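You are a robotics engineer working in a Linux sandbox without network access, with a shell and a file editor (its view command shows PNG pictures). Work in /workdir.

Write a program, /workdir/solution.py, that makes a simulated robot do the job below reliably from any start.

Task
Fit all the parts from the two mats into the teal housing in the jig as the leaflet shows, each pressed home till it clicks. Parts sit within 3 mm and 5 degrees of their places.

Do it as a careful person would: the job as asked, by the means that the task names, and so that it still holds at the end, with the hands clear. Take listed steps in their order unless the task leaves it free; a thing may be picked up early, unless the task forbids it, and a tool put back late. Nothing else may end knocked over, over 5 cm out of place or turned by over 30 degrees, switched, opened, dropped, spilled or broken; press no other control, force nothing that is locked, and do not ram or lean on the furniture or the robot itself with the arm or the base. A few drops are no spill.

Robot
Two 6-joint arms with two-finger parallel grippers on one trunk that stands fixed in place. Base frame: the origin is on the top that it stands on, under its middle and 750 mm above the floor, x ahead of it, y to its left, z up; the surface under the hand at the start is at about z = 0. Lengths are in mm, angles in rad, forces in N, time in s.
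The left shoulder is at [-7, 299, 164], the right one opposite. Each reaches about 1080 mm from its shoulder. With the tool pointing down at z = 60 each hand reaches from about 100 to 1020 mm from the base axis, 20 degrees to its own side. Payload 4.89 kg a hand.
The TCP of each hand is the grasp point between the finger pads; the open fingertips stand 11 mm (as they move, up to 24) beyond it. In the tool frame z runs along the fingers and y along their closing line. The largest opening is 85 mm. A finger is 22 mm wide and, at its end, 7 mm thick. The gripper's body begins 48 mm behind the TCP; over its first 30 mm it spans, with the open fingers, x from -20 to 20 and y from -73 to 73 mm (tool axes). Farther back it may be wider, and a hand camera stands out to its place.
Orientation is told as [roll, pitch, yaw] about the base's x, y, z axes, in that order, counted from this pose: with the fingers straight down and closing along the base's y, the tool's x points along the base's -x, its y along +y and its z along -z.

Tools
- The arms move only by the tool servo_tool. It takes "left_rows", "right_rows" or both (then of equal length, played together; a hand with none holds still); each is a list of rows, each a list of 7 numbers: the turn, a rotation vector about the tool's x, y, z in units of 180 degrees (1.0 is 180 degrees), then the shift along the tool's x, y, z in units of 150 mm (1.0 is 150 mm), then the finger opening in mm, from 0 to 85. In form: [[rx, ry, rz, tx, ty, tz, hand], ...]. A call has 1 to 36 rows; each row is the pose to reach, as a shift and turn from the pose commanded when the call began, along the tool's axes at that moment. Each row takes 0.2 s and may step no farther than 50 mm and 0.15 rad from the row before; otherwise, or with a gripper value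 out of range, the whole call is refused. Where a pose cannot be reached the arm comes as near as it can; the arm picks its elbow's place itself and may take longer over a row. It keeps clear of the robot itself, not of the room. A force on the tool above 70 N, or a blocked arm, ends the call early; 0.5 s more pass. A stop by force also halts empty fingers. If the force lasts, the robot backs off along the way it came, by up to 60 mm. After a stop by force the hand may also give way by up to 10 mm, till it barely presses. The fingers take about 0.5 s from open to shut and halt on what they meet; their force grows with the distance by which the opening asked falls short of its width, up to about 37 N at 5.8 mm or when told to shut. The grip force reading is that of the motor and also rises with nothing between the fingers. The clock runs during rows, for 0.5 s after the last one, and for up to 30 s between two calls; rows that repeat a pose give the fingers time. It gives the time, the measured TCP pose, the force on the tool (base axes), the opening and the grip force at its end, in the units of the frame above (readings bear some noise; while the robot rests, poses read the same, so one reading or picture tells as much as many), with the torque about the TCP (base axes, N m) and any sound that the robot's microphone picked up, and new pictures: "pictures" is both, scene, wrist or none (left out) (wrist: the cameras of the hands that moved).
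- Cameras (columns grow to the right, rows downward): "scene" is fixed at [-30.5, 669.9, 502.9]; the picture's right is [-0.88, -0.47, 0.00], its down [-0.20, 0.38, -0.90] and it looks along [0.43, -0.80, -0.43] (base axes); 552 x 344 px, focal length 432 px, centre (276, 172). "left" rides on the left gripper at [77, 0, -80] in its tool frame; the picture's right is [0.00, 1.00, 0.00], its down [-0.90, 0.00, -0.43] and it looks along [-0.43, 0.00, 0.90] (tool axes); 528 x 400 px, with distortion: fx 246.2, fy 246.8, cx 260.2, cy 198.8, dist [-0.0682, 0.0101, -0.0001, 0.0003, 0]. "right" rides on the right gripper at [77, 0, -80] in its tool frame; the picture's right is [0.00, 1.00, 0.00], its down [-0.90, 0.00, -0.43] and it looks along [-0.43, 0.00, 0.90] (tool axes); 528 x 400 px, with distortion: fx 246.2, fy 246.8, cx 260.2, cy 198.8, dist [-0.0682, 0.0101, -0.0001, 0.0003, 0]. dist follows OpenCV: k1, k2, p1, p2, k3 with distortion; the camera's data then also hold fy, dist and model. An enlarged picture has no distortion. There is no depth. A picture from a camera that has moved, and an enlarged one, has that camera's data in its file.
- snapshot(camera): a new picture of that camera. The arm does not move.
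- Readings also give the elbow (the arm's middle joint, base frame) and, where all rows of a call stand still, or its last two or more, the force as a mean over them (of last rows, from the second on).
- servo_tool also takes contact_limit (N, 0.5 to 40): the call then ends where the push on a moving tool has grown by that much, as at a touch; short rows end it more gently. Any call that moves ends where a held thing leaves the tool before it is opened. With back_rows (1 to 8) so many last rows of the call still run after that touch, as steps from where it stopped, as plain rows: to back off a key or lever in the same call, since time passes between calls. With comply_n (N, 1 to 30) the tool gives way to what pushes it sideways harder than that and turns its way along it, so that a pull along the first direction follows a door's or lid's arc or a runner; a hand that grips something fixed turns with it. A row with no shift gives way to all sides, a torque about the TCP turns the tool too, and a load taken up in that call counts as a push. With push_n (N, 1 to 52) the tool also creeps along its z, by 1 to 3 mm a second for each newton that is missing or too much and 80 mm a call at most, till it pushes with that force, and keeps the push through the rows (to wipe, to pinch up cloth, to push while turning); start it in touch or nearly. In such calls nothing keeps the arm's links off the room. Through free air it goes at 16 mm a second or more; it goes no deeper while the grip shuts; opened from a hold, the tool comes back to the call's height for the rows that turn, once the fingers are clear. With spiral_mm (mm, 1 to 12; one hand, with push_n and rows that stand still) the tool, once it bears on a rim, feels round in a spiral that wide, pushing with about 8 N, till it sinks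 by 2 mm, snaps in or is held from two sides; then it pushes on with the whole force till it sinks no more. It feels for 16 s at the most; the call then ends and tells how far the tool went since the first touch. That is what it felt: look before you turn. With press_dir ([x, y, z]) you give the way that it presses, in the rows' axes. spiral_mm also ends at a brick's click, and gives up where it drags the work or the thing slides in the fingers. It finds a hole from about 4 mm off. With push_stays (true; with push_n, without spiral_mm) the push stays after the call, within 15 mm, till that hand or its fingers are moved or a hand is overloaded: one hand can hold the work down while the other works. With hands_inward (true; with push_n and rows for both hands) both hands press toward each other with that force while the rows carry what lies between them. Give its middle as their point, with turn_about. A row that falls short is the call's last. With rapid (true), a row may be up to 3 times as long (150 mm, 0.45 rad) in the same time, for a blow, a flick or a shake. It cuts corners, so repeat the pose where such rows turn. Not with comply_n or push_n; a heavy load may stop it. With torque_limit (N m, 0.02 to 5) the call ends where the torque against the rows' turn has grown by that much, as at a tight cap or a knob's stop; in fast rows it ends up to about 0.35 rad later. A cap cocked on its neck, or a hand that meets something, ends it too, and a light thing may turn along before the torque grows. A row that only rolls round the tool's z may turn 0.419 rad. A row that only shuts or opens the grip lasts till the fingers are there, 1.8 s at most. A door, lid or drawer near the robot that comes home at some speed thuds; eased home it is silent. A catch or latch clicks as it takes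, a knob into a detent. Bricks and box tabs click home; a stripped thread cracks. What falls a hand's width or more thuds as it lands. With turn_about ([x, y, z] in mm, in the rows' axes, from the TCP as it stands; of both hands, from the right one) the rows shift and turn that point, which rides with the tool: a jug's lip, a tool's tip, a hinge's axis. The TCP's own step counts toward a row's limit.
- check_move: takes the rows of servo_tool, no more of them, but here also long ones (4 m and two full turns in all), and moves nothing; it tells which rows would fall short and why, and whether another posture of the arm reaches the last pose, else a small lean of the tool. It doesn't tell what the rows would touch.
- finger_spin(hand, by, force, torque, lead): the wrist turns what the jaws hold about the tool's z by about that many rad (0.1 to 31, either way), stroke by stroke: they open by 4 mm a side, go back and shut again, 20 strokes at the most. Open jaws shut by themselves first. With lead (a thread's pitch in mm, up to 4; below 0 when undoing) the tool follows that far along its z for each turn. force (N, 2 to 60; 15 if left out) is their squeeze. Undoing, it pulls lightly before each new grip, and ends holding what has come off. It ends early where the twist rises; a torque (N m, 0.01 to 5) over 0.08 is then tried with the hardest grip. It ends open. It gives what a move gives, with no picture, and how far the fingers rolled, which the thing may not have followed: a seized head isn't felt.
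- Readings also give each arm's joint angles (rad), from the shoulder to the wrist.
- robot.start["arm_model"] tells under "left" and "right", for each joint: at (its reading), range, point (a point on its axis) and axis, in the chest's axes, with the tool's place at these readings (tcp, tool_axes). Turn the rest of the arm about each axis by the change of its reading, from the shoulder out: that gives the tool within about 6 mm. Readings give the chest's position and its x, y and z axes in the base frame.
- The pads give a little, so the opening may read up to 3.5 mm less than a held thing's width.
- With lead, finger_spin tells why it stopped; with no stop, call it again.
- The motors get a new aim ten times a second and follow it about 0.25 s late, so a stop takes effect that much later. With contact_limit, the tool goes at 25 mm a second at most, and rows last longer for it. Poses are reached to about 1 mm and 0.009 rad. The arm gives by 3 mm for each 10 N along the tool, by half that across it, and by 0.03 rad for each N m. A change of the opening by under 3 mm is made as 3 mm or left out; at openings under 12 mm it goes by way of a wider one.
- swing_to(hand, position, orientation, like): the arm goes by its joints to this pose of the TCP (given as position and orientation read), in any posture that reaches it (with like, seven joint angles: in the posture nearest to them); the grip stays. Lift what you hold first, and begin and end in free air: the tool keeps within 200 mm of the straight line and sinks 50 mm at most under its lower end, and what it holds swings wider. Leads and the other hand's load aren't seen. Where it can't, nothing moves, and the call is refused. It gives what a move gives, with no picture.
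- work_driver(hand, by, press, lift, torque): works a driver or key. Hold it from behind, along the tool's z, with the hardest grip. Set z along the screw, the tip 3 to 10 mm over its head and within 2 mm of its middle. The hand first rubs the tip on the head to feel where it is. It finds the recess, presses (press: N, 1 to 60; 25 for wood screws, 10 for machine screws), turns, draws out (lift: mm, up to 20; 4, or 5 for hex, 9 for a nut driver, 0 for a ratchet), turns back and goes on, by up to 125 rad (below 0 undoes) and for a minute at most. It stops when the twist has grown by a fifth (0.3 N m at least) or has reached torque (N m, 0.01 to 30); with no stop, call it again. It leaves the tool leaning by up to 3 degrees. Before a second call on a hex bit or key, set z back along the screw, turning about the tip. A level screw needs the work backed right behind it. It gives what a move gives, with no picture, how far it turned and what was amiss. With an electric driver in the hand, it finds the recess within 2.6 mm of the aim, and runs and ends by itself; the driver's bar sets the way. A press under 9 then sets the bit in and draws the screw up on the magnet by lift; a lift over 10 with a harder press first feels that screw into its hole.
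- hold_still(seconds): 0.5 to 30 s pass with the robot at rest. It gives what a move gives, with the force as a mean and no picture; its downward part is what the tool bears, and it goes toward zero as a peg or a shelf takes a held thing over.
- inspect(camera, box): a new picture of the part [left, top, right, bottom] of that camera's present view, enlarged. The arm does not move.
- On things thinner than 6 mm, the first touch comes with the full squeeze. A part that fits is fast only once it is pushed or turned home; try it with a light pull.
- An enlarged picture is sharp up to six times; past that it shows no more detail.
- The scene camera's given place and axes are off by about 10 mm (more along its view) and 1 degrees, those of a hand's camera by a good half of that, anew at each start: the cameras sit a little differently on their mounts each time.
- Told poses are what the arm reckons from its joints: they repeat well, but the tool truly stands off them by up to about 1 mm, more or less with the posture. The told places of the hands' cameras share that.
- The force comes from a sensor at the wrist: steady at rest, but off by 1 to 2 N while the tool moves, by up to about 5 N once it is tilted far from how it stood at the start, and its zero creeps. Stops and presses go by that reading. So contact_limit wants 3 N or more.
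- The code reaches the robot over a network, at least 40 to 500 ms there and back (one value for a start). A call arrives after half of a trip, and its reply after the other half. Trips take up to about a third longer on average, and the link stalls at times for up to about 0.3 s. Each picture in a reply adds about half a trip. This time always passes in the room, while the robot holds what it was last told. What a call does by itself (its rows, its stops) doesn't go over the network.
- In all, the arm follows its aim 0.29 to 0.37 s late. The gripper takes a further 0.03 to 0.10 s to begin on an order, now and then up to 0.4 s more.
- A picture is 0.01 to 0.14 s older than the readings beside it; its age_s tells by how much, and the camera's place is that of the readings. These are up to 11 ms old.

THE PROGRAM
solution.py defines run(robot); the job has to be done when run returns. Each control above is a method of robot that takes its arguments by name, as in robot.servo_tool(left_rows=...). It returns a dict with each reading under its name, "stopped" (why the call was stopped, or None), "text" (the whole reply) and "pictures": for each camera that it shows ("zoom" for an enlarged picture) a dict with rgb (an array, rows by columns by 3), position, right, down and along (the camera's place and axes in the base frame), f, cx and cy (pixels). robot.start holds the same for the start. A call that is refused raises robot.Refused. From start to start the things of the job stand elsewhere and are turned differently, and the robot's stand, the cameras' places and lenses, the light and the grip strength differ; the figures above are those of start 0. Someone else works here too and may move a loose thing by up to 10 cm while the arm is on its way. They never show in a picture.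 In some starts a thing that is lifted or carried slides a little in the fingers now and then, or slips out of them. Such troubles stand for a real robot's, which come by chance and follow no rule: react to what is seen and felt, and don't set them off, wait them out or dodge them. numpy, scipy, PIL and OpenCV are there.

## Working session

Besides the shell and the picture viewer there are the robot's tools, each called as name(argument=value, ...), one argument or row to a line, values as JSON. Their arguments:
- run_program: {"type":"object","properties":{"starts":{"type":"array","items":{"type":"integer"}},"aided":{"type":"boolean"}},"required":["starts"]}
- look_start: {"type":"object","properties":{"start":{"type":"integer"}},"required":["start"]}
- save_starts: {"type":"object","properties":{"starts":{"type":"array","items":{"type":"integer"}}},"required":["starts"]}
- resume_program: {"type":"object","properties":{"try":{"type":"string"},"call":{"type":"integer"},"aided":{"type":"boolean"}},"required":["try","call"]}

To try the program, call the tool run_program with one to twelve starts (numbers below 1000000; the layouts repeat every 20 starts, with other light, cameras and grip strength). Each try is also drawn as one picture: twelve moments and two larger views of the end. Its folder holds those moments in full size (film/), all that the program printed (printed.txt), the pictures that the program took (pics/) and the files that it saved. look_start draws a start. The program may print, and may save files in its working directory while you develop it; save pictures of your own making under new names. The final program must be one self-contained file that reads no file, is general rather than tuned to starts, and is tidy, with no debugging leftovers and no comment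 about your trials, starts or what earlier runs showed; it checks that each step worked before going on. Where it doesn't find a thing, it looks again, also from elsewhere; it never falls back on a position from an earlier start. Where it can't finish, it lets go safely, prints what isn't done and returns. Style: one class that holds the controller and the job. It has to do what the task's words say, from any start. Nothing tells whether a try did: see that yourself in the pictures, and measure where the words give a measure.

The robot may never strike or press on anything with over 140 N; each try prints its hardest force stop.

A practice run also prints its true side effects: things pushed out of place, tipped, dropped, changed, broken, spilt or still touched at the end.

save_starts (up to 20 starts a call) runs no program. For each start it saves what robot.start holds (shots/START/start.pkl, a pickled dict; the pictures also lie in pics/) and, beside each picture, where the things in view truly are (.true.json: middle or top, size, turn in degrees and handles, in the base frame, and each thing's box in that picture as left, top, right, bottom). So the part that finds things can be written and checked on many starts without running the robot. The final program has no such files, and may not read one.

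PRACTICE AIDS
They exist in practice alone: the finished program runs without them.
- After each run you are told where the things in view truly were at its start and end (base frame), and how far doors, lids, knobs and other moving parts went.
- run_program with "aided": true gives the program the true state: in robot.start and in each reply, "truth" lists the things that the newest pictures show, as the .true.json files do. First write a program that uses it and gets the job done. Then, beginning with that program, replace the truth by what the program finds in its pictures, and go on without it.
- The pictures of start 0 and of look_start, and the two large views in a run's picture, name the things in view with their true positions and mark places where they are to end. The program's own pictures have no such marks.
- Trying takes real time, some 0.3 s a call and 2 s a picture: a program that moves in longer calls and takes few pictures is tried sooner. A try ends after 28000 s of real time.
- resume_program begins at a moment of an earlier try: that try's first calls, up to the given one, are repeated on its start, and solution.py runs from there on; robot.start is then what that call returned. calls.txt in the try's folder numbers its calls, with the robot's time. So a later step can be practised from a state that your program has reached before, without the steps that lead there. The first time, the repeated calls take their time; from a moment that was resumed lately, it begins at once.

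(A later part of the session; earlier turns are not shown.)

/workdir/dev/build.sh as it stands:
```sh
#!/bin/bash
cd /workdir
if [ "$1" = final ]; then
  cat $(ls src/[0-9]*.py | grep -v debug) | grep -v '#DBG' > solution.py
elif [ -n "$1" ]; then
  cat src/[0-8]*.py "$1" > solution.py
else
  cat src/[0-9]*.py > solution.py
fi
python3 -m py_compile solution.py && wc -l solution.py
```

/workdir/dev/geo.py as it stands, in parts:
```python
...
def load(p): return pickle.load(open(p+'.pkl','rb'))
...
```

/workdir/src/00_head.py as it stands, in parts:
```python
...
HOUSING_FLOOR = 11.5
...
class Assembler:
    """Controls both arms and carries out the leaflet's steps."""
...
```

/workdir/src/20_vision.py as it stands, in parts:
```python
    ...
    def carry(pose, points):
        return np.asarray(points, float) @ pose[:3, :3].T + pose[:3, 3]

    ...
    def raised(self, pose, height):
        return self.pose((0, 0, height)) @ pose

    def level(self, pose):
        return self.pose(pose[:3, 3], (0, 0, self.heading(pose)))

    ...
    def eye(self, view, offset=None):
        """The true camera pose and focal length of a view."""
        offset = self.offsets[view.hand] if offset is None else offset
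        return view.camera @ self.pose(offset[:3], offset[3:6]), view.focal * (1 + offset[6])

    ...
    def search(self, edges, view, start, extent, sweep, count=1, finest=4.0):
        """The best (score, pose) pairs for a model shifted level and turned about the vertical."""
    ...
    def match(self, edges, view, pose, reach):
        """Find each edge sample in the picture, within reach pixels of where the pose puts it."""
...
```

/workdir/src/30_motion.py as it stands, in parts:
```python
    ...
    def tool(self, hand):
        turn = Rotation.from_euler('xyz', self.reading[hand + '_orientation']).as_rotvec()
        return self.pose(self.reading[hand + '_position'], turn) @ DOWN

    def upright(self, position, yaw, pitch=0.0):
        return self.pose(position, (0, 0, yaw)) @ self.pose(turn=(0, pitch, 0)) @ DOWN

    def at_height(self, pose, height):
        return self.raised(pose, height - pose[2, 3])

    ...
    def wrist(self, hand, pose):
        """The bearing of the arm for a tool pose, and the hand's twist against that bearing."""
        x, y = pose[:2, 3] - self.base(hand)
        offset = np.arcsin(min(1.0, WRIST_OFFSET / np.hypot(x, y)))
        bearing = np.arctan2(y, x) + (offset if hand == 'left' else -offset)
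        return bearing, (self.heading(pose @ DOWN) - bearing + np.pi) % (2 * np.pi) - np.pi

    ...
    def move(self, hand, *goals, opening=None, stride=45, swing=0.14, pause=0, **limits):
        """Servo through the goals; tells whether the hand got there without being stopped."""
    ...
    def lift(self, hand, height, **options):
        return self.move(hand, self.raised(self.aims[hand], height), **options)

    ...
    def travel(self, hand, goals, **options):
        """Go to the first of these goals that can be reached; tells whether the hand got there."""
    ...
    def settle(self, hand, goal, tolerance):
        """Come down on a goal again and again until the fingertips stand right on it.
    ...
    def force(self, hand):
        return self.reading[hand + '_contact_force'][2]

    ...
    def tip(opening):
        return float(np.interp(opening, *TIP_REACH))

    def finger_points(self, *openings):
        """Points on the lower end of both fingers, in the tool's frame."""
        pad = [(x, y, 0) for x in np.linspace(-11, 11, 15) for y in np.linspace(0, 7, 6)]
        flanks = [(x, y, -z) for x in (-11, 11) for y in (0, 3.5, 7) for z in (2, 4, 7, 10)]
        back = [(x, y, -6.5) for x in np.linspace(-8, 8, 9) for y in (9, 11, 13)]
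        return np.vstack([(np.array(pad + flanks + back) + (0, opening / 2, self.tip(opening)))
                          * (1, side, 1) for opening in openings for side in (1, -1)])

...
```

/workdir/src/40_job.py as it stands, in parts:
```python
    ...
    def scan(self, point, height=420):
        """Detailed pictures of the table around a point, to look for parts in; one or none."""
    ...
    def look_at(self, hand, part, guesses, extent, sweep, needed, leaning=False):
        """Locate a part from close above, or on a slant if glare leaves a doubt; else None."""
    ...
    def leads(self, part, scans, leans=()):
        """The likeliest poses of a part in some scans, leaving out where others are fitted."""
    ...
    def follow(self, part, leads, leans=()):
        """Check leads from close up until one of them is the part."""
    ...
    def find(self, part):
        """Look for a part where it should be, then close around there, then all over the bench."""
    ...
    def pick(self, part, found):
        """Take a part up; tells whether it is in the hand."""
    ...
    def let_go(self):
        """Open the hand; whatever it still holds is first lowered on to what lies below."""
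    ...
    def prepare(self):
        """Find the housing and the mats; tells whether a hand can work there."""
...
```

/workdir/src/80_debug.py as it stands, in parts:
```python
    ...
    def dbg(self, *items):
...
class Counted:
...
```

```bash
cd /workdir && cat > dev/drops.py <<'E'
import sys,glob,re
for run in sorted(glob.glob('/workdir/runs/%s*'%sys.argv[1])):
    txt=open(run+'/log.txt').read()
    if 'DROP' not in txt: continue
    print('##',run[-14:])
    for blk in txt.split('\n== ')[1:]:
        name=re.match(r'[a-z\- ]+',blk).group().strip()
        ok='True' in (re.findall(r'RESULT.*',blk) or ['?'])[0]
        if ok and len(sys.argv)<3: continue
        out=[]
        m=re.search(r'DROP \[(.*?)\].*(c\d+)',blk)
        if m: out.append('@'+','.join('%d'%float(x) for x in m.group(1).split()[:2])+m.group(2))
        for l in blk.split('DROP')[-1].split('\n')[1:]:
            w=l.replace('[',' ').replace(']',' ').split()
            if not w: continue
            if w[0]=='peaks': out.append('|P'+(re.findall(r'\d\.\d\d',l) or [''])[0][1:])
            elif w[0]=='look': out.append('L%s'%w[3][1:] if float(w[3])<1 else 'L1'); out[-1]+=w[1] if len(out)<4 else ''
            elif w[0]=='again': out.append('A'+w[3][1:])
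            elif w[0]=='support': out.append('z%.1f'%float(w[1]))
            elif w[0]=='bite': out.append('b%.1f'%float(w[1]))
            elif w[0]=='grasp': out.append('w%s'%w[-1][:-3])
            elif w[0]=='grip': out.append('g%s/%s'%(w[1][:-1],w[2][:-3]))
            elif w[0]=='!' and 'left the' in l: out.append('LEFT')
            elif w[0] in('release','slid','press'): out.append(w[0][:3])
        print(' ',name,'OK' if ok else '',' '.join(out)[:200])
E
python3 dev/drops.py 035
```

```text
## uns/035_start1
  wide-angle camera  @397,62c259 |P.49 L.51#61 |P.52 L.33 |P.52 L.31 L.32 L.36 L.36 L.41 |P |P |P |P |P |P |P |P |P |P
  aerial  @330,-231c731 |P.25 |P.34 |P.27 |P |P |P |P |P |P |P |P |P |P
  shield can  @384,-145c832 |P.67 L1#174 A.43 |P.68 L1 A.25 |P.69 L1 A.25 |P.70 L1 A.25 |P.68 L1 A.27 |P.70 L1 A.34 |P.69 L.98 A.30
  link board  @310,-137c1170 |P.70 L.64#257 L.68 L.59 L.68 L.73 L.48 L.66 L.57 L.64 L.48 |P.64 L.45 L.45 L.55 L.52 L.64 L.48 L.50 |P.46 L.34 L.32 L.39 L.32 L.36 |P |P |P |P |P |P |P |P |P |P
## ns/035_start10
  side key  @322,-284c878 |P.40 L.38#146 |P.44 L.39 |P.36 |P |P |P |P |P |P |P |P |P |P
  shield can  @366,-156c931 |P.74 L1#162 A.30 |P.73 L.95 A.36 |P.74 L1 A.52 |P.73 L1 A.43 |P.74 L1 A.57 |P.72 L1 A.39 |P.74 L1 A.48
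  link board  @304,-216c1251 |P.74 L.86#239 A.00 z-0.0 w9 b-1.8 |P.72 L.84 A.00 z-0.2 w9 b-1.7 |P.72 L.89 A.00 z1.1 w9 b-1.8 |P.72 L.89 A.00 z-2.3 w9 b-1.9 |P.73 L.86 A.89 z-2.2 w9 b-2.0 |P.72 L.82 A.98 z0.8 w9 b-1
  long cover  @232,-98c1470 |P.71 L.82#294 A.89 z5.1 w62 b2.4 g55.9/2 LEFT |P.72 L.82 A.89 z5.1 w62 b3.3 g59.7/7 LEFT |P.74 L.84 A.96 z5.5 w62 b2.6 g56.7/5 LEFT |P.75 L.81 A.99 z5.5 w62 b2.9 LEFT g53.2/1 |P.73 L.95
## ns/035_start11
  side key  @284,-91c729 |P.45 L.40#143 |P.43 L.39 |P.40 |P |P |P |P |P |P |P |P |P |P
  shield can  @357,-113c774 |P.55 L.64#159 L.64 L.57 L.50 L.64 L.64 L.64 L.39 L.50 |P.65 L.59 L.59 L.61 L.50 L.52 L.66 L.77 L.59 L.68 |P.58 L.73 L.64 L.75 L.64 L.45 L.30 L.34 |P |P |P |P |P |P |P |P |P |P
  link board  L.93#227 A.95 z10.1 w9 b2.4 g2.4/5 LEFT |P.57 L.64 L.55 L.66 L.59 L.66 L.66 L.64 L.61 L.50 |P.68 L.64 L.55 L.45 L.55 L.57 L.59 L.61 L.73 L.64 |P.46 L.18 L.23 L.50 L.34 L.43 |P |P |P |P |P |P |P |P |P 
## ns/035_start12
  buzzer  @265,19c750 |P.69 L.61#146 L.65 L.61 L.52 L.67 L.56 L.57 L.46 |P.62 L.56 L.65 L.65 L.61 L.48 L.41 L.65 L.59 |P.72 L.54 L.67 L.46 |P |P |P |P |P |P |P |P |P |P
  side key  @349,-200c973 |P.38 |P.47 L.37 |P.40 |P |P |P |P |P |P |P |P |P |P
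  link board  @326,-179c1281 |P.71 L.66#266 L.66 L.67 L.66 L.64 L.68 L.64 L.68 L.66 L.64 |P.69 L.61 L.52 L.48 L.57 L.48 L.77 L.77 L.48 |P.56 L.39 L.43 L.34 L.36 L.25 |P |P |P |P |P |P |P |P |P |P
  short cover  @303,-271c1403 |P.83 L1#303 A.00 z9.4 w42 LEFT b3.2 g34.0/0 |P.84 L1 A.00 z9.5 w42 b3.0 LEFT g34.4/0 |P.87 L1 A.00 z9.2 w42 b3.4 LEFT g34.0/0 |P.88 L1 A.00 z9.5 w42 b4.2 g38.4/3 LEFT |P.88 L1 A.00 z7.
## uns/035_start2
  selfie camera  @401,232c414 |P.59 L.51#88 L.52 L.46 L.45 L.49 |P.69 L.29 L.32 L.55 L.52 |P.66 L.28 L.51 L.45 L.37 L.29 |P |P |P |P |P |P |P |P |P |P
  headphone socket  @355,185c495 |P.69 L.68#116 L.68 L.62 L.64 L.44 L.42 |P.72 L.50 L.38 L.36 L.42 L.38 |P.71 L.38 L.62 L.50 L.54 L.64 L.40 L.40 |P |P |P |P |P |P |P |P |P |P
  buzzer  @234,140c584 |P.63 L.63#148 L.67 L.57 L.67 L.56 L.50 L.69 L.70 |P.56 L.46 L.44 L.40 L.54 L.44 L.41 |P.55 L.74 L.44 L.44 L.31 L.43 L.35 |P |P |P |P |P |P |P |P |P |P
  shield can  @376,-234c887 |P.56 L.59#215 L.59 L.64 L.64 L.34 |P.64 L.59 L.75 L.57 L.80 A.66 z13.2 w20 b-0.2 g11.6/0 |P.68 L.52 L.73 L.75 L.68 L.55 L.77 L.52 L.73 L.66 |P.64 L.27 L.68 L.55 L.61 L.59 L.66 L.64 L.55
  link board  @269,-126c1235 |P.76 L.70#295 L.66 L.68 L.82 A.59 |P.71 L.73 L.73 L.61 L.66 L.66 L.50 L.61 L.77 L.68 L.75 |P.69 L.45 L.55 L.59 L.77 L.77 L.52 L.52 |P.47 L.30 L.30 L.32 L.36 L.24 |P |P |P |P |P |P |P |
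## uns/035_start3
  wide-angle camera  @353,-95c240 |P.47 L.46#55 L.37 L.42 L.53 L.48 L.46 |P.53 L.46 L.47 L.38 L.33 L.39 |P.52 L.36 L.42 L.28 L.48 L.27 |P |P |P |P |P |P |P |P |P |P
  main camera  @378,-71c345 |P.51 L.47#85 L.42 L.47 L.43 L.50 |P.57 L.40 L.31 L.31 L.35 |P.54 L.36 L.38 L.34 L.31 L.39 |P |P |P |P |P |P |P |P |P |P
  earpiece  @401,69c443 |P.58 L.59#113 L.72 L.50 L.59 L.59 L.55 L.55 L.48 |P.62 L.45 L.64 L.62 L.50 |P.66 L.50 L.41 L.45 L.48 L.47 |P |P |P |P |P |P |P |P |P |P
  headphone socket  @351,93c607 |P.73 L.72#155 L.74 |P.78 L.40 L.56 L.52 L.50 L.64 L.62 L.46 |P.76 L.56 L.62 L.52 L.78 L.58 L.42 L.52 |P |P |P |P |P |P |P |P |P |P
  aerial  @283,-200c881 |P.33 |P.33 |P.30 |P |P |P |P |P |P |P |P |P |P
  link board  @300,-169c1260 |P.75 L.89#294 A.00 z-0.5 w9 b1.2 g1.6/0 LEFT |P.73 L.89 A.00 z-1.5 w9 b0.9 LEFT g1.6/0 |P.73 L.89 A.00 z-0.5 w9 b1.0 g0.0/0 LEFT |P.74 L.89 A.00 z-2.5 w9 b0.9 LEFT g0.9/0 |P.73 L.89 A.
  long cover  @235,47c1494 |P.81 L1#351 A.85 z3.8 w62 b3.9 g55.2/2 LEFT |P.84 L1 A.88 z3.2 w20 b1.8 LEFT g14.3/0 |P.82 L1 A.86 z3.8 w62 b4.2 g58.0/3 |P.83 L1 A.97 z3.3 w20 b1.7 g13.3/5 LEFT |P.83 L.99 A.89 z3.5 w62
## uns/035_start4
  card reader  @383,-152c882 |P.49 L.59#166 L.48 L.55 L.56 L.48 L.45 L.56 L.50 |P.58 L.44 L.56 L.41 L.56 L.52 L.61 L.32 |P.42 L.52 |P |P |P |P |P |P |P |P |P |P
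  link board  @305,-141c1114 |P.78 L.89#218 A.91 z4.5 w9 b-6.5 |P.79 L.93 A.89 z5.9 w9 b-6.2 |P.79 L.91 A.93 z5.7 w9 b-3.9 |P.79 L1 A.93 z6.0 w9 b-6.2 |P.79 L.98 A.89 z6.8 w9 b-3.2 |P.80 L.98 A.93 z5.7 w9 b-5.2 |P.
## uns/035_start5
  headphone socket  @351,3c505 |P.56 L.50#99 L.64 L.68 L.60 L.64 L.52 L.54 L.60 |P.66 L.38 L.36 L.38 L.30 |P.59 L.62 L.52 L.70 L.48 L.38 L.16 L.48 |P |P |P |P |P |P |P |P |P |P
  buzzer  @256,-44c618 |P.46 L.59#132 L.65 L.48 |P.49 L.24 L.46 |P.45 L.52 L.56 L.50 L.31 L.31 L.35 |P |P |P |P |P |P |P |P |P |P
  card reader  @411,-197c949 |P.46 L.76#201 L.76 L.47 |P.57 L.47 L.58 L.45 L.44 L.52 L.32 |P.40 L.35 |P |P |P |P |P |P |P |P |P |P
  link board  @301,-97c1164 |P.74 L.77#247 L.89 A.89 z1.7 w9 b-1.5 |P.74 L.86 A.00 z-2.3 w9 b-2.8 |P.75 L.89 A.92 z-1.5 w9 b-2.4 |P.74 L.89 A.87 z-7.3 w9 b-9.0 |P.72 L.89 A.97 z-1.8 w9 b-2.8 |P.73 L.86 A.00 z-2.4 w
## uns/035_start6
  main camera  @407,132c302 |P.54 L.51#66 L.41 L.43 L.45 L.38 |P.60 L.38 L.40 L.33 |P.45 L.15 L.38 L.41 L.38 L.38 |P |P |P |P |P |P |P |P |P |P
  link board  @300,1c1208 |P.78 L.91#246 A.95 z3.5 w9 b1.5 g0.0/23 LEFT |P.80 L.86 A.91 z2.5 w9 b-6.0 |P.80 L.86 A.98 z2.5 w9 b-6.6 |P.79 L.91 A.98 z6.5 w9 b5.1 g0.0/17 LEFT |P.80 L.91 A.98 z3.1 w9 b-6.6 |P.79 L.93
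## uns/035_start7
  wide-angle camera  @378,115c238 |P.54 L.47#55 L.43 L.53 L.49 L.49 L.47 |P.56 L.36 L.32 L.38 L.37 |P.52 L.34 L.46 L.44 L.38 L.33 |P |P |P |P |P |P |P |P |P |P
  headphone socket  @378,132c500 |P.72 L.64#117 L.64 L.58 L.72 L.56 L.70 L.72 L.66 |P.73 L.50 L.52 L.54 L.42 L.38 |P.73 L.60 L.50 L.50 L.56 L.50 L.68 L.42 L.46 |P |P |P |P |P |P |P |P |P |P
  buzzer  @241,128c626 |P.67 L.67#155 L.63 L.70 L.63 |P.54 L.48 L.76 L.52 L.37 L.41 |P.60 L.69 L.56 L.72 L.44 L.70 L.56 L.44 L.37 |P |P |P |P |P |P |P |P |P |P
  side key  @319,6c843 |P.45 L.45#208 L.57 L.43 L.44 L.42 L.53 |P.47 L.37 L.47 L.32 L.35 |P.38 |P |P |P |P |P |P |P |P |P |P
  link board  @298,3c1170 |P.68 L.64#276 L.64 L.77 L.77 L.66 L.52 L.66 L.55 L.52 |P.67 L.75 L.77 L.57 L.64 L.64 L.64 L.59 L.57 L.59 L.66 |P.59 L.36 L.50 L.34 L.39 L.57 L.74 |P |P |P |P |P |P |P |P |P |P
## uns/035_start8
  link board  @311,-16c1123 |P.74 L.89#206 A.95 z-3.0 w9 b0.5 g0.0/8 LEFT |P.73 L.73 L.73 L.70 L.73 L.70 L.55 L.89 A.00 z-1.2 w9 b0.8 g0.0/5 LEFT |P.73 L.73 L.70 L.91 A.95 z-0.8 w9 b0.9 LEFT g1.6/0 |P.74 L.75 L.70 
## uns/035_start9
  main camera  @373,-45c299 |P.61 L.58#66 L.48 L.45 L.46 L.49 L.46 |P.62 L.40 L.38 L.37 L.32 L.40 |P.47 L.43 L.35 L.38 L.33 L.31 |P |P |P |P |P |P |P |P |P |P
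  selfie camera  @379,-63c451 |P.58 L.46#107 L.43 L.54 L.40 L.32 L.49 |P.60 L.42 L.34 L.32 L.42 |P.64 L.23 L.26 L.52 L.49 L.32 |P |P |P |P |P |P |P |P |P |P
  side key  @330,-179c834 |P.47 L.43#181 L.38 L.37 L.46 L.42 |P.45 L.33 |P.37 |P |P |P |P |P |P |P |P |P |P
  shield can  @354,-84c892 |P.64 L.68#201 L.66 L.59 L.61 L.73 L.64 L.68 L.70 L.59 L.59 |P.65 L.34 L.52 L.48 L.73 L.75 |P.59 L.75 L.68 L.55 L.70 L.66 L.59 L.30 L.48 |P |P |P |P |P |P |P |P |P |P
  link board  @308,-159c1218 |P.75 L.95#272 A.98 z-0.9 w9 b0.7 LEFT g0.8/0 |P.73 L.89 A.00 z-2.3 w9 b0.6 g0.0/1 LEFT |P.75 L.89 A.95 z-1.6 w9 b0.6 g0.4/4 LEFT |P.73 L.89 A.95 z-2.0 w9 b0.7 g0.0/1 LEFT |P.72 L.95 A.
  long cover  @237,-69c1487 |P.67 L.55#338 L.54 L.57 L.68 L.47 L.58 L.59 L.53 |P.63 L.34 L.40 L.55 L.64 L.29 |P.54 L.31 L.34 L.35 L.46 L.47 |P |P |P |P |P |P |P |P |P |P
```

```bash
cd /workdir && cat dev/multi.py dev/v.py | head -80; cat > dev/fails.py <<'E'
import sys,glob,re,pickle,cv2,numpy as np
# montage of the first close scan after the drop for each failed part
tiles=[]
for run in sorted(glob.glob('/workdir/runs/%s*'%sys.argv[1])):
    txt=open(run+'/log.txt').read()
    for blk in txt.split('\n== ')[1:]:
        name=re.match(r'[a-z\- ]+',blk).group().strip()
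        if 'True' in (re.findall(r'RESULT.*',blk) or ['?'])[0]: continue
        if len(sys.argv)>2 and not re.search(sys.argv[2],name): continue
        m=re.search(r'look #(\d+)',blk.split('DROP')[-1])
        if not m: continue
        d=pickle.load(open(run+'/v%03d.pkl'%int(m.group(1)),'rb'))
        im=cv2.imdecode(d['png'],1)[...,::-1].copy()
        im=cv2.resize(im,(264,200),interpolation=cv2.INTER_AREA)
        cv2.putText(im,run.split('start')[-1]+' '+name[:12]+' #'+m.group(1),(3,14),0,0.5,(0,255,255),1)
        tiles.append(im)
while len(tiles)%7: tiles.append(0*tiles[0])
cv2.imwrite('/workdir/dev/a.png',np.vstack([np.hstack(tiles[i:i+7]) for i in range(0,len(tiles),7)]))
E
python3 dev/fails.py 035
```

```text
# python3 dev/multi.py cols scale [raw] run:pic run:pic ...
exec(open('/workdir/dev/v.py').read())
cols=int(sys.argv[1]); sc=float(sys.argv[2]); ims=[]; raw='raw' in sys.argv
for a in sys.argv[3:]:
    if a=='raw': continue
    r,ns=a.split(':')
    run=sorted(glob.glob('/workdir/runs/%s'%r))[0]
    for n in ns.split(','):
        v=vload(f'{run}/v{int(n):03d}.pkl')
        ims.append(overlay(v,PT[v.part].edges[:1] if raw else PT[v.part].edges,v.pose,f'{r[-2:]}:{v.number} {v.part} {v.share:.2f}'))
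sheet(ims,cols,scale=sc)
import sys,pickle,time,json,glob,os
src=''.join(open(f).read() for f in sorted(glob.glob('/workdir/src/[0-9]*.py')))
exec(compile(src,'/workdir/solution.py','exec'))
np.set_printoptions(precision=2,suppress=True,linewidth=170)
A=Assembler(Record(start=pickle.load(open('/workdir/shots/0/start.pkl','rb'))))
PT={p.name:p for p in A.parts}
def vload(path):
    d=Record(**pickle.load(open(path,'rb'))); d.rgb=cv2.imdecode(d.png,1); d.image=cv2.GaussianBlur(d.rgb.astype(np.float32),(0,0),.7); A.offsets[d.hand]=d.offset; return d
def overlay(view,edges,pose,text=''):
    im=view.rgb[...,::-1].copy(); m=A.match(edges,view,pose,2)
    uv=A.project(view,A.carry(pose,A.visible_rim(edges,view,pose)[0]))
    for p,g in zip(uv,m.good&m.close):
        if np.abs(p).max()<2000: cv2.circle(im,(int(p[0]*16),int(p[1]*16)),20,(0,255,0) if g else (255,0,255),-1,cv2.LINE_AA,4)
    im=im[::-1,::-1].copy(); cv2.putText(im,text,(4,18),0,.6,(0,255,255),2); return im
def sheet(ims,cols,path='/workdir/dev/a.png',scale=1):
    ims=[cv2.resize(i,None,fx=scale,fy=scale,interpolation=cv2.INTER_AREA) for i in ims]
    H=max(i.shape[0] for i in ims);W=max(i.shape[1] for i in ims)
    ims=[np.pad(i,((0,H-i.shape[0]),(0,W-i.shape[1]),(0,0))) for i in ims]
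    while len(ims)%cols: ims.append(ims[0]*0)
    cv2.imwrite(path,np.vstack([np.hstack(ims[i:i+cols]) for i in range(0,len(ims),cols)]))
```

View /workdir/dev/a.png

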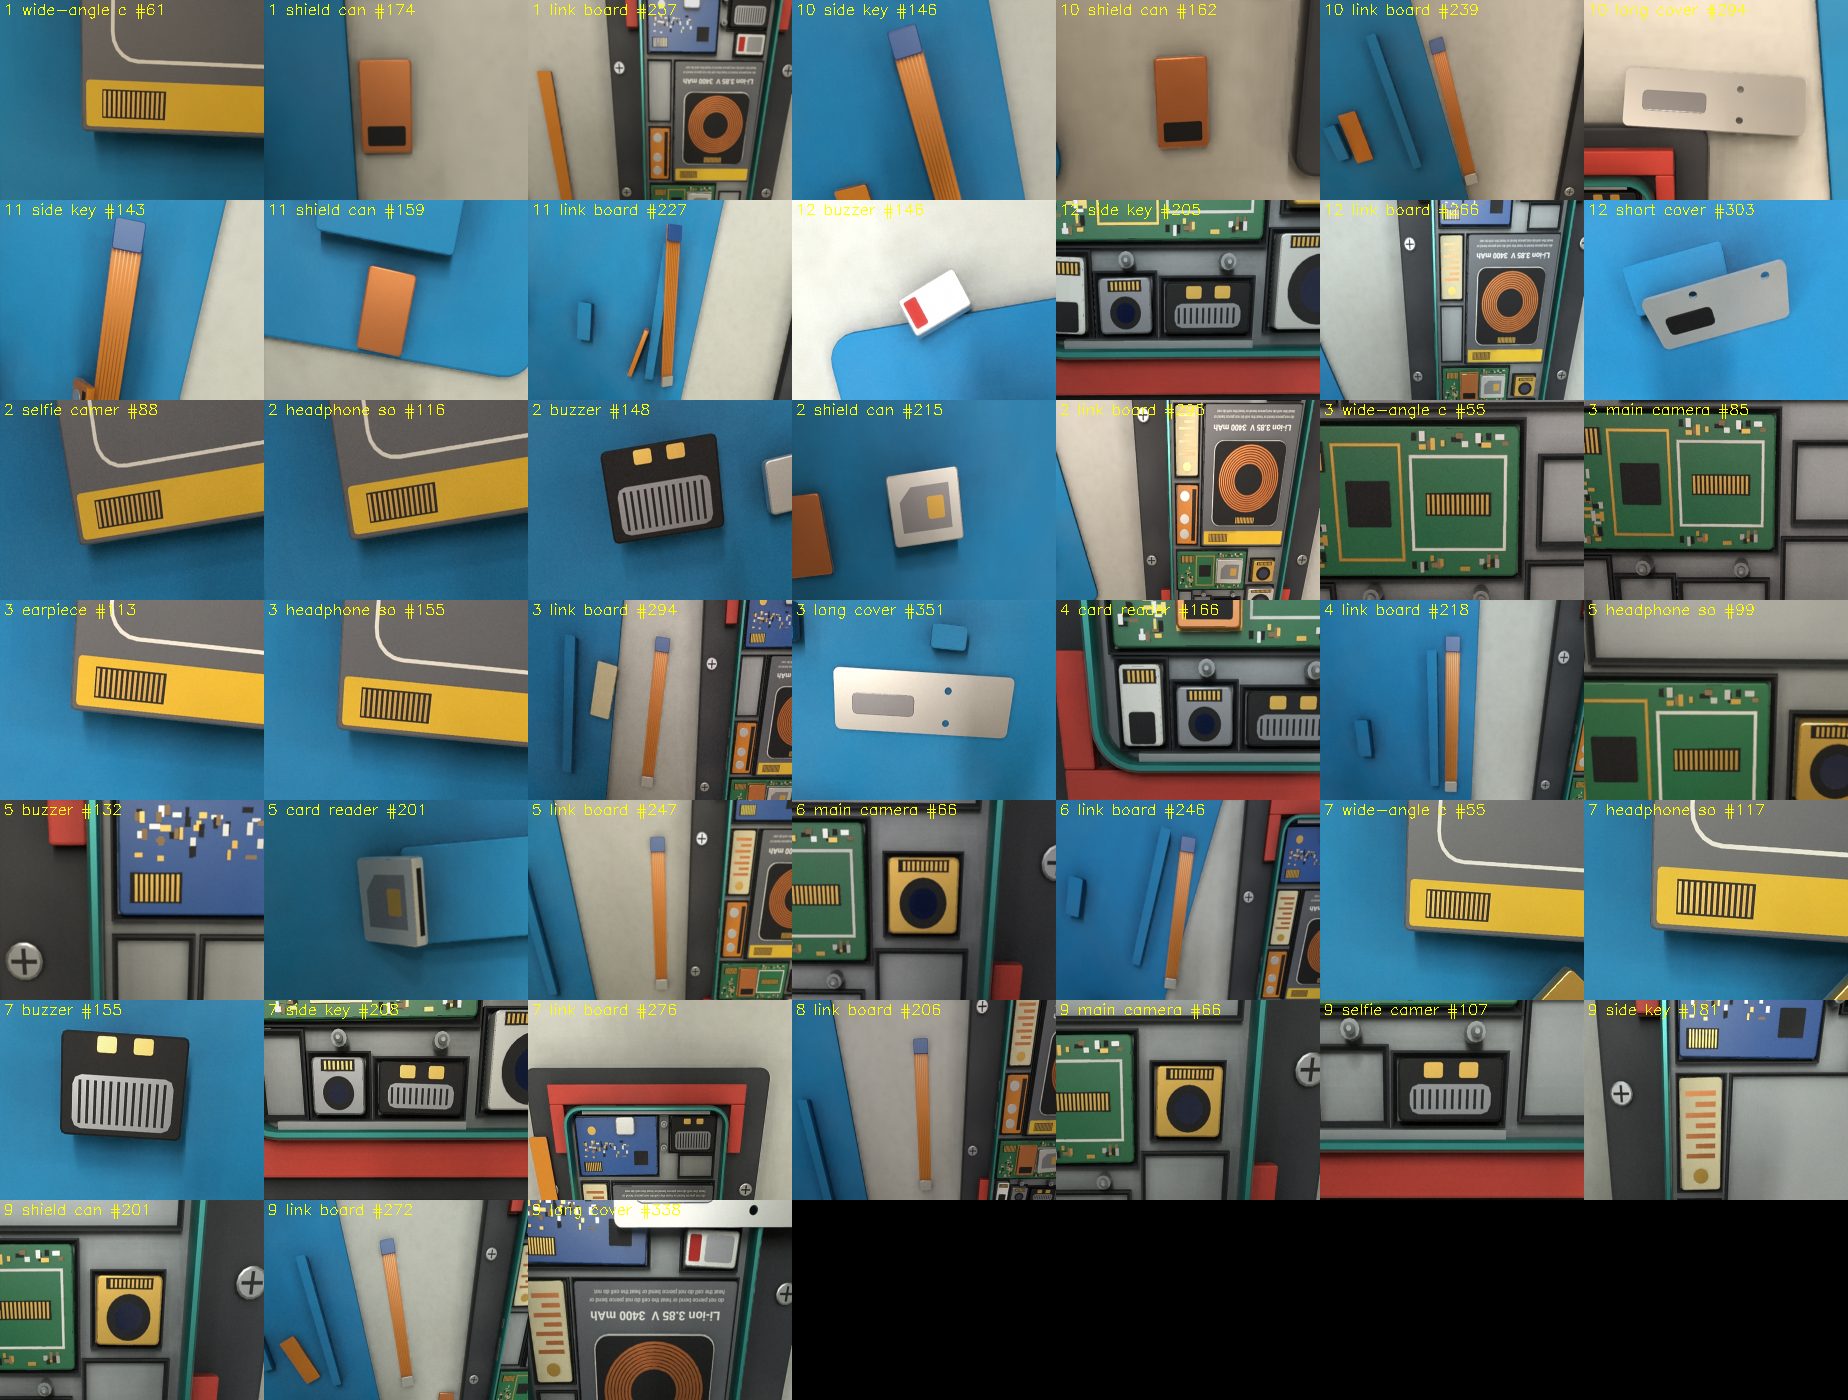

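```bash
cd /workdir && blk(){ awk "/^== $2/{f=1} f{print} /^RESULT $2/{f=0}" runs/035_start$1/log.txt | sed -n '/DROP/,$p' | cut -c1-170 | head -$3; }; blk 3 'long cover' 32; echo; blk 9 'link board' 22; echo; blk 12 'short cover' 22; echo; blk 10 'shield can' 8; echo; blk 4 'link board' 12; python3 dev/drops.py 035 all | grep -E 'cover|coil' | grep OK | cut -c1-170
```

```text
  DROP [235.3  47.4  55.2] None c1494
  peaks long cover 0.81(231,81,0) 0.61(230,73,51) 0.54(232,94,51) 0.51(231,68,51) 0.49(231,87,25)
  look #351 c1503 1.00 [231.76  82.51   4.59] deg[ 0.6  2.4 -3.1]
  cost 11.63
  again #352 c1508 0.85 [232.18  82.32   4.35] deg[ 0.5  3.6 -3. ]
  support 3.80 -0.78 0.50 3.64
  grasp [ 3.25  0.   14.87] deg[ 0.  -8.6  0. ] 62.00
    ! c1510 stopped in row 15 (left hand): the force on the tool changed by as much as  {}
  bite 3.94 True 0.20
  grip 55.20 2.80 [-0.6, 0.0, 6.6]
    ! c1513 stopped in row 3 (left hand): the held thing left the tool; the commanded p {}
  peaks long cover 0.84(231,80,0) 0.63(230,73,51) 0.51(231,66,51) 0.51(231,93,51) 0.49(229,55,51)
  look #357 c1523 1.00 [231.9   79.97   4.71] deg[ 0.7  2.8 -2.5]
  cost 12.99
  again #358 c1528 0.88 [231.73  79.49   3.62] deg[-0.1  0.6 -2.6]
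  support 3.21 -0.18 0.43 0.00
  grasp [-0.   -6.32 21.29] deg[ -6.7  -6.7 -89.8] 20.70
    ! c1530 stopped in row 13 (left hand): the force on the tool changed by as much as  {}
  bite 1.83 True -0.30
    ! c1532 stopped in row 3 (left hand): the held thing left the tool; the commanded p {}
  grip 14.30 0.00 [-0.8, -0.5, -1.0]
  peaks long cover 0.82(229,80,0) 0.62(229,72,51) 0.53(230,67,51) 0.51(231,93,51) 0.50(229,55,51)
  look #363 c1543 1.00 [230.98  80.22   4.44] deg[ 0.7  2.5 -1.9]
  cost 11.63
  again #364 c1548 0.86 [231.3   79.92   4.47] deg[ 0.6  3.6 -1.6]
  support 3.80 -0.77 0.49 3.68
  grasp [ 3.25  0.   14.87] deg[ 0.  -8.6  0. ] 62.00
   settle 3 [ 0.07 -0.09  0.36]
  bite 4.15 False 2.10
  grip 58.00 3.20 [-1.0, -0.7, 9.1]
  peaks long cover 0.83(230,79,0) 0.63(229,71,51) 0.51(230,65,51) 0.51(230,92,51) 0.50(229,54,51)
  look #369 c1566 1.00 [231.33  79.04   4.29] deg[ 0.7  2.4 -1.6]

  DROP [ 308.9 -159.3   56. ] None c1218
  peaks link board 0.75(301,-178,25) 0.69(307,-98,0) 0.69(320,-98,0) 0.69(291,-97,51) 0.68(277,-97,51)
  look #272 c1227 0.95 [ 306.66 -178.05    1.06] deg[-2.9  3.2  9.8]
  cost 16.88
  again #273 c1232 0.98 [ 306.71 -178.23    0.3 ] deg[-0.2 -0.1  9.6]
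  support -0.95 0.69 0.55 0.00
  grasp [-1.61  0.   20.2 ] deg[ 0.  -8.6  0. ] 9.00
    ! c1234 stopped in row 16 (right hand): the force on the tool changed by as much as {}
  bite 0.67 True 0.30
    ! c1236 stopped in row 3 (right hand): the held thing left the tool; the commanded  {}
  grip 0.80 0.00 [1.4, -0.2, 0.8]
  peaks link board 0.73(301,-182,25) 0.69(307,-98,0) 0.69(291,-98,51) 0.69(323,-98,0) 0.68(277,-97,51)
  look #278 c1247 0.89 [ 307.53 -180.54    1.94] deg[-0.1  6.2  9.6]
  cost 14.24
  again #279 c1252 1.00 [ 306.6  -180.66    1.11] deg[2.2 0.8 9.5]
  support -2.29 2.03 0.68 0.00
  grasp [ 2.35  0.   20.8 ] deg[ 0.  -8.6  0. ] 9.00
    ! c1254 stopped in row 17 (right hand): the force on the tool changed by as much as {}
  bite 0.57 True -0.20
  grip 0.00 1.30 [2.2, 0.8, 4.6]
    ! c1257 stopped in row 3 (right hand): the held thing left the tool; the commanded  {}
  peaks link board 0.75(302,-179,25) 0.70(323,-97,0) 0.70(291,-97,51) 0.70(307,-97,0) 0.69(278,-97,51)

  DROP [ 303.6 -271.1   55.5] None c1403
  peaks short cover 0.83(277,-321,25) 0.52(278,-329,51) 0.44(345,-239,51) 0.43(361,-226,51) 0.43(308,-236,51)
  look #303 c1419 1.00 [ 277.12 -321.75   10.54] deg[-4.4 36.3 13.5]
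  cost 13.70
  again #304 c1424 1.00 [ 276.92 -321.48   10.69] deg[-4.4 36.4 13.5]
  support 9.40 2.27 2.27 36.56
  grasp [ 0.67  0.   18.5 ] deg[ 0.  -8.6  0. ] 42.00
    ! c1437 stopped in row 2 (left hand): the held thing left the tool; the commanded p {}
  bite 3.23 False 2.30
  grip 34.00 0.30 [3.8, 0.0, 6.3]
  peaks short cover 0.84(277,-320,25) 0.50(278,-329,51) 0.46(307,-240,51) 0.42(276,-315,25) 0.41(349,-259,51)
  look #309 c1450 1.00 [ 277.45 -320.78   10.4 ] deg[-4.4 34.1 14.6]
  cost 13.31
  again #310 c1455 1.00 [ 277.35 -320.55   10.46] deg[-4.4 34.1 14.6]
  support 9.46 2.22 1.95 34.24
  grasp [ 2.65  0.   18.8 ] deg[ 0.  -8.6  0. ] 42.00
    ! c1457 stopped in row 30 (left hand): the force on the tool changed by as much as  {}
  bite 3.03 True 0.50
    ! c1459 stopped in row 3 (left hand): the held thing left the tool; the commanded p {}
  grip 34.40 0.20 [1.7, 0.1, 0.6]
  peaks short cover 0.87(277,-318,25) 0.51(279,-327,51) 0.46(307,-240,51) 0.43(271,-332,51) 0.43(284,-336,25)
  look #315 c1470 1.00 [ 277.94 -318.86    9.97] deg[-4.4 31.1 15.8]

  DROP [ 366.4 -156.6   56.2] None c931
  peaks shield can 0.74(388,-201,25) 0.64(354,-136,0) 0.63(379,-140,51) 0.62(377,-148,51) 0.61(353,-96,51)
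  look #162 c940 1.00 [ 390.32 -203.74    1.16] deg[-3.2 -3.2  2.4]
  cost 33.67
  again #163 c945 0.30 [ 393.13 -203.59   -2.81] deg[0.2 1.9 2.9]
  peaks shield can 0.73(389,-204,25) 0.65(379,-139,51) 0.63(354,-135,0) 0.62(379,-147,51) 0.61(375,-150,51)
  look #168 c954 0.95 [ 390.3  -203.94    2.1 ] deg[0.1 1.7 3. ]
  cost 14.89

  DROP [ 305.7 -141.6   55.9] None c1114
  peaks link board 0.78(301,-188,25) 0.73(317,-98,51) 0.73(300,-98,51) 0.72(294,-97,25) 0.72(307,-97,25)
  look #218 c1123 0.89 [ 306.29 -190.6     4.04] deg[-4.9 -1.3 -2. ]
  cost 158.62
  again #219 c1128 0.91 [ 306.63 -190.75    4.65] deg[ 0.6 -0.  -1.9]
  support 4.48 -1.11 0.78 0.00
  grasp [-2.35  0.   20.8 ] deg[0.  8.6 0. ] 9.00
    ! c1130 stopped in row 11 (right hand): the force on the tool changed by as much as {}
  bite -6.45 True 0.50
  peaks link board 0.79(301,-190,25) 0.72(314,-190,25) 0.62(293,-189,51) 0.62(324,-191,51) 0.61(296,-105,51)
  look #224 c1140 0.93 [ 305.98 -190.77    3.55] deg[ 1.1 -2.7 -1.8]
  cost 181.05
  charging coil OK @336,82c1083 |P.77 L.99#240 A.94 z10.8 w44 b3.6 g37.5/2 LEFT |P.82 L1 A.90 z8.7 w44 b4.8 g43.9/25 rel L.92 pre L.89
  short cover OK @310,-221c1279 |P.88 L.97#293 A.86 z3.5 w19 b1.6 g18.9/34 rel L.97 pre L1
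  long cover OK @241,-40c1346 |P.73 L.95#304 A.00 z6.1 w20 b3.7 g20.5/23 rel L.99 sli L1 sli L1 pre L1
  charging coil OK @282,47c1178 |P.81 L1#228 A.84 z2.9 w44 b2.7 g43.5/23 rel L.91 pre L.89
  short cover OK @335,-239c1397 |P.91 L1#283 A.00 z11.1 w42 b3.4 g42.1/17 rel L.97 pre L1
  charging coil OK @323,101c1006 |P.80 L1#220 A.82 z0.2 w40 b-0.0 g39.7/13 rel L.98 sli L.98 sli L.94 pre L.96
  short cover OK @321,-62c1190 |P.87 L.99#270 A.83 z3.3 w19 b1.9 g19.2/14 rel L.97 pre L1
  long cover OK @234,228c1256 |P.76 L.93#281 A.91 z9.0 w62 b4.0 g62.1/14 rel L1 pre L1
  charging coil OK @339,24c1218 |P.82 L1#255 A.83 z2.0 w44 b4.5 g44.1/20 rel L.90 pre L.88
  long cover OK @264,95c1595 |P.77 L.99#347 A.00 z9.7 w62 b3.4 g61.9/22 rel L1 pre L1
  charging coil OK @328,137c1157 |P.81 L1#283 A.90 z9.0 w44 b4.3 g44.1/16 rel L.98 sli L.98 pre L.98
  short cover OK @340,-95c1361 |P.91 L1#340 A.00 z3.9 w42 b2.7 g42.0/21 rel L1 pre L1
  long cover OK @236,78c1426 |P.81 L.95#351 A.95 z10.9 w62 b4.0 g62.1/18 rel L1 pre L1
  charging coil OK @309,-68c1195 |P.82 L1#283 A.98 z1.4 w44 b4.5 g44.0/14 rel L1 pre L1
  short cover OK @377,-129c1422 |P.68 L.51#338 L.46 L.88 A.96 z8.6 w19 b3.4 g19.2/22 rel L1 pre L1
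  charging coil OK @313,6c1046 |P.81 L1#207 A.82 z8.1 w44 b4.7 g44.1/20 rel L.89 pre L.89
  short cover OK @379,-79c1251 |P.72 L.64#262 L.64 L.72 L.68 L.96 A.95 z8.4 w19 b1.3 g11.5/3 LEFT |P.84 L.91 A.94 z8.9 w19 b4.1 g19.1/20 rel L.99 pre L.97
  long cover OK @240,-55c1348 |P.77 L.99#283 A.97 z19.4 w62 b3.6 g61.9/21 rel L1 pre L1
  charging coil OK @299,-38c1086 |P.80 L.99#236 A.79 z5.9 w44 b4.2 g44.0/15 rel L.92 pre L.89
  short cover OK @379,-79c1309 |P.72 L.62#292 L.64 L.59 L.63 L.94 A.90 z11.0 w19 b2.1 g18.9/23 rel L.96 pre L.96
  long cover OK @200,3c1437 |P.80 L.84#307 A.97 z8.5 w62 b4.4 g62.1/20 rel L1 pre L1
  charging coil OK @341,142c1125 |P.77 L.97#234 A.81 z10.7 w44 b3.9 g44.5/24 rel L.98 sli L.99 pre L.96
  short cover OK @258,-65c1356 |P.85 L.99#290 A.88 z8.6 w19 b4.6 g19.6/24 rel L.97 pre L.99
  long cover OK @249,227c1420 |P.73 L.94#301 A.96 z8.8 w62 b3.9 g61.9/24 rel L1 pre L1
  charging coil OK @302,37c1107 |P.75 L1#265 A.83 z5.8 w44 b4.4 g44.0/15 rel L.92 pre L.93
  short cover OK @278,-109c1298 |P.78 L.99#315 A.95 z11.2 w19 b3.1 g19.2/22 rel L1 pre L1
  long cover OK @238,46c1363 |P.69 L.95#326 A.97 z12.6 w20 b3.7 g20.5/22 rel L1 pre L1
  charging coil OK @302,38c1047 |P.74 L1#194 A.87 z6.8 w44 b4.9 g44.0/15 rel L.99 sli L.99 pre L.99
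  short cover OK @315,-153c1342 |P.88 L1#262 A.00 z2.3 w42 b2.1 g34.0/0 |P.86 L1 A.00 z2.2 w19 b1.0 g17.2/14 LEFT |P.88 L1 A.00 z2.4 w42 b2.1 g36.0/5 LEFT |P.88 L1 A.00 z
  long cover OK @239,63c1472 |P.68 L.65#292 L.61 L.46 L.84 A.00 z6.8 w62 b4.3 g61.6/15 rel L1 pre L1
  charging coil OK @309,-38c1136 |P.79 L.99#260 A.86 z5.6 w44 b3.9 g44.1/11 rel L.92 sli L.90 pre L.90
  short cover OK @333,-189c1373 |P.93 L.99#316 A.00 z10.8 w42 b3.9 g42.1/12 LEFT |P.72 L.65 L.73 L.60 L.76 L.92 A.99 z11.6 w19 b3.1 g19.1/16 rel L.99 sli L.96 pre L1
```

```bash
cd /workdir && python3 dev/multi.py 4 0.8 035_start10:163,240 035_start1:175 035_start12:304 035_start3:352,295 035_start4:219 035_start12:146 035_start5:201 035_start10:295 035_start6:247 035_start9:273
```

```text
(no output)
```

View /workdir/dev/a.png

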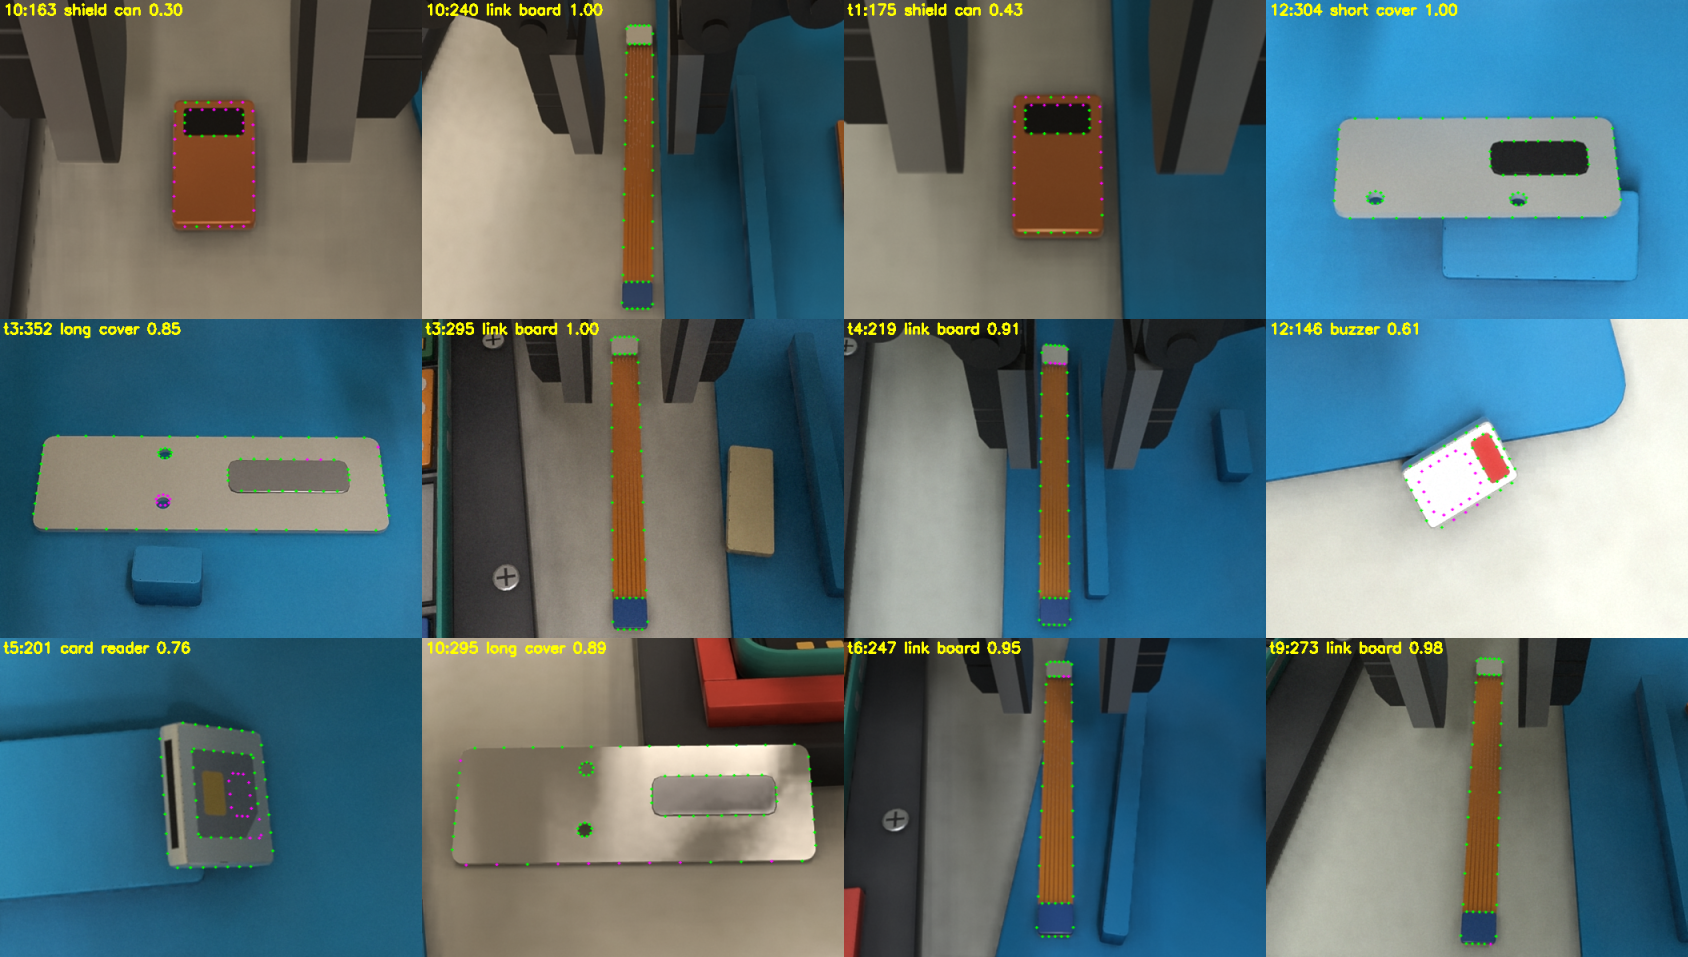

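```bash
cd /workdir && cat > dev/e6.py <<'E'

def run(robot):
    self = Assembler(Counted(robot))
    self.prepare()
    P = {p.name: p for p in self.parts}
    seed = int(abs(self.jig[0, 3]) * 1000)
    rng = np.random.default_rng(seed)
    names = ['link board', 'long cover', 'short cover', 'charging coil']
    names = [names[0], names[1 + seed % 3]]
    for n, name in enumerate(names):
        part = P[name]
        found = self.find(part)
        if not found or not self.pick(part, found):
            self.dbg('NOPICK', name)
            continue
        hand, held = found.hand, self.held
        spot = self.pose((150 - 60 * n, self.jig[1, 3] - 10 + 60 * n, part.size[2]), (0, 0, np.pi / 2 * (1 - n)))
        goals = [self.raised(spot @ self.pose(turn=(0, 0, t)), 8) @ held.grasp for t in (0, np.pi)]
        self.travel(hand, goals)
        self.let_go()
        part.leads = [self.tool(hand) @ np.linalg.inv(held.grasp)]
        trials = [(pitch, squeeze, push, off) for pitch in (0, 0.15, 0.4) for squeeze in (2, 3, 4.5) for push in (0, 2) for off in (0,)]
        if n == 0:
            trials += [(pitch, squeeze, push, 45) for pitch in (0, 0.3) for squeeze in (3, 4.5) for push in (0, 2)]
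        for k in rng.permutation(len(trials)):
            pitch, squeeze, push, off = trials[k]
            lead = part.leads[0]
            found = self.look_at(hand, part, [self.at_height(self.level(lead), part.size[2])], 15, 0.4, 0.7)
            if not found:
                found = self.follow(part, self.leads(part, self.scan(lead[:3, 3], 190)))
            if not found:
                self.dbg('LOST', name)
                break
            pose = self.level(found.pose)
            ray = self.eye(found.view)[0][:3, 3] - pose[:3, 3]
            floor = self.housings[hand][2, 3] - HOUSING_FLOOR
            pose = self.pose(ray / ray[2] * (floor + part.size[2] - pose[2, 3])) @ pose
            part.leads = [pose]
            across = 0 if n == 0 else int(rng.integers(2))
            width = part.size[1 - across]
            self.move(hand, opening=width + 8)
            goals = []
            for quarter in (across, across + 2):
                grasp = (self.upright((off, 0, -part.size[2]), quarter * np.pi / 2, pitch) @ self.pose((11 * np.sign(pitch), 0, -self.tip(width))))
                goals.append(pose @ grasp)
            goals.sort(key=lambda g: abs(self.wrist(hand, g)[1]))
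            goal = goals[0]
            if not self.travel(hand, [self.raised(goal, 8)], opening=width + 8):
                self.dbg('NOREACH')
                continue
            self.settle(hand, self.raised(goal, 4), 0.4)
            self.move(hand, opening=width + 3, pause=2)
            idle = self.force(hand)
            self.lift(hand, -8, stride=0.4, contact_limit=3)
            f0 = self.force(hand) - idle
            tips = lambda: self.carry(self.tool(hand), self.finger_points(self.reading[hand + '_opening']))[:, 2].min() - floor
            z0 = tips()
            if push:
                self.move(hand, pause=4, push_n=push)
                self.move(hand, opening=width - squeeze, pause=3, push_n=push)
            else:
                self.lift(hand, -0.8, stride=0.4)
                self.move(hand, opening=width - squeeze, pause=3)
            a = (self.reading[hand + '_opening'] - width, self.reading[hand + '_gripper_force'], self.force(hand) - idle, tips())
            here = self.aims[hand]
            self.lift(hand, 12, stride=3)
            b = (self.reading[hand + '_opening'] - width, self.reading[hand + '_gripper_force'])
            up = self.aims[hand]
            self.move(hand, self.pose((0, 40, 0)) @ up, up, stride=25, pause=3)
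            c = (self.reading[hand + '_opening'] - width, self.reading[hand + '_gripper_force'])
            pic = self.robot.snapshot(camera=hand)
            z = [t for t in pic.get('truth', []) if name.split()[0] in str(t) and name.split()[1] in str(t)]
            self.dbg('TRIAL', name, 'w', width, 'pitch', float(pitch), 'sq', float(squeeze), 'push', push, 'off', off, '| touch', f0, z0, '| shut', np.array(a), '| up', np.array(b), np.array(c), '| truth', [t.get('middle') for t in z][:1], 'c%d' % self.robot.calls)
            self.move(hand, self.raised(here, 1.5), stride=3)
            self.move(hand, opening=width + 8, pause=2)
            self.lift(hand, 20)
E
dev/build.sh dev/e6.py; python3 -c "
import json;d=json.load(open('/workdir/shots/0/pics/000_left.true.json'));print(str(d)[:500])"
```

```text
1356 solution.py
{'time_s': 0.0, 'things': [{'name': 'main camera', 'centre': [362.0, 87.0, 15.0], 'size': [18.0, 18.0, 7.0], 'yaw': -91.0, 'tilt': 0, 'foot_top_z': [11.0, 18.0], 'box': [287, 51, 302, 66]}, {'name': 'wide-angle camera', 'centre': [362.0, 141.0, 14.0], 'size': [14.0, 14.0, 6.0], 'yaw': -91.0, 'tilt': 0, 'foot_top_z': [11.0, 18.0], 'box': [328, 54, 341, 66]}, {'name': 'earpiece speaker', 'centre': [363.0, 193.0, 14.0], 'size': [18.0, 10.0, 5.0], 'yaw': -91.0, 'tilt': 0, 'foot_top_z': [11.0, 16.0],
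```

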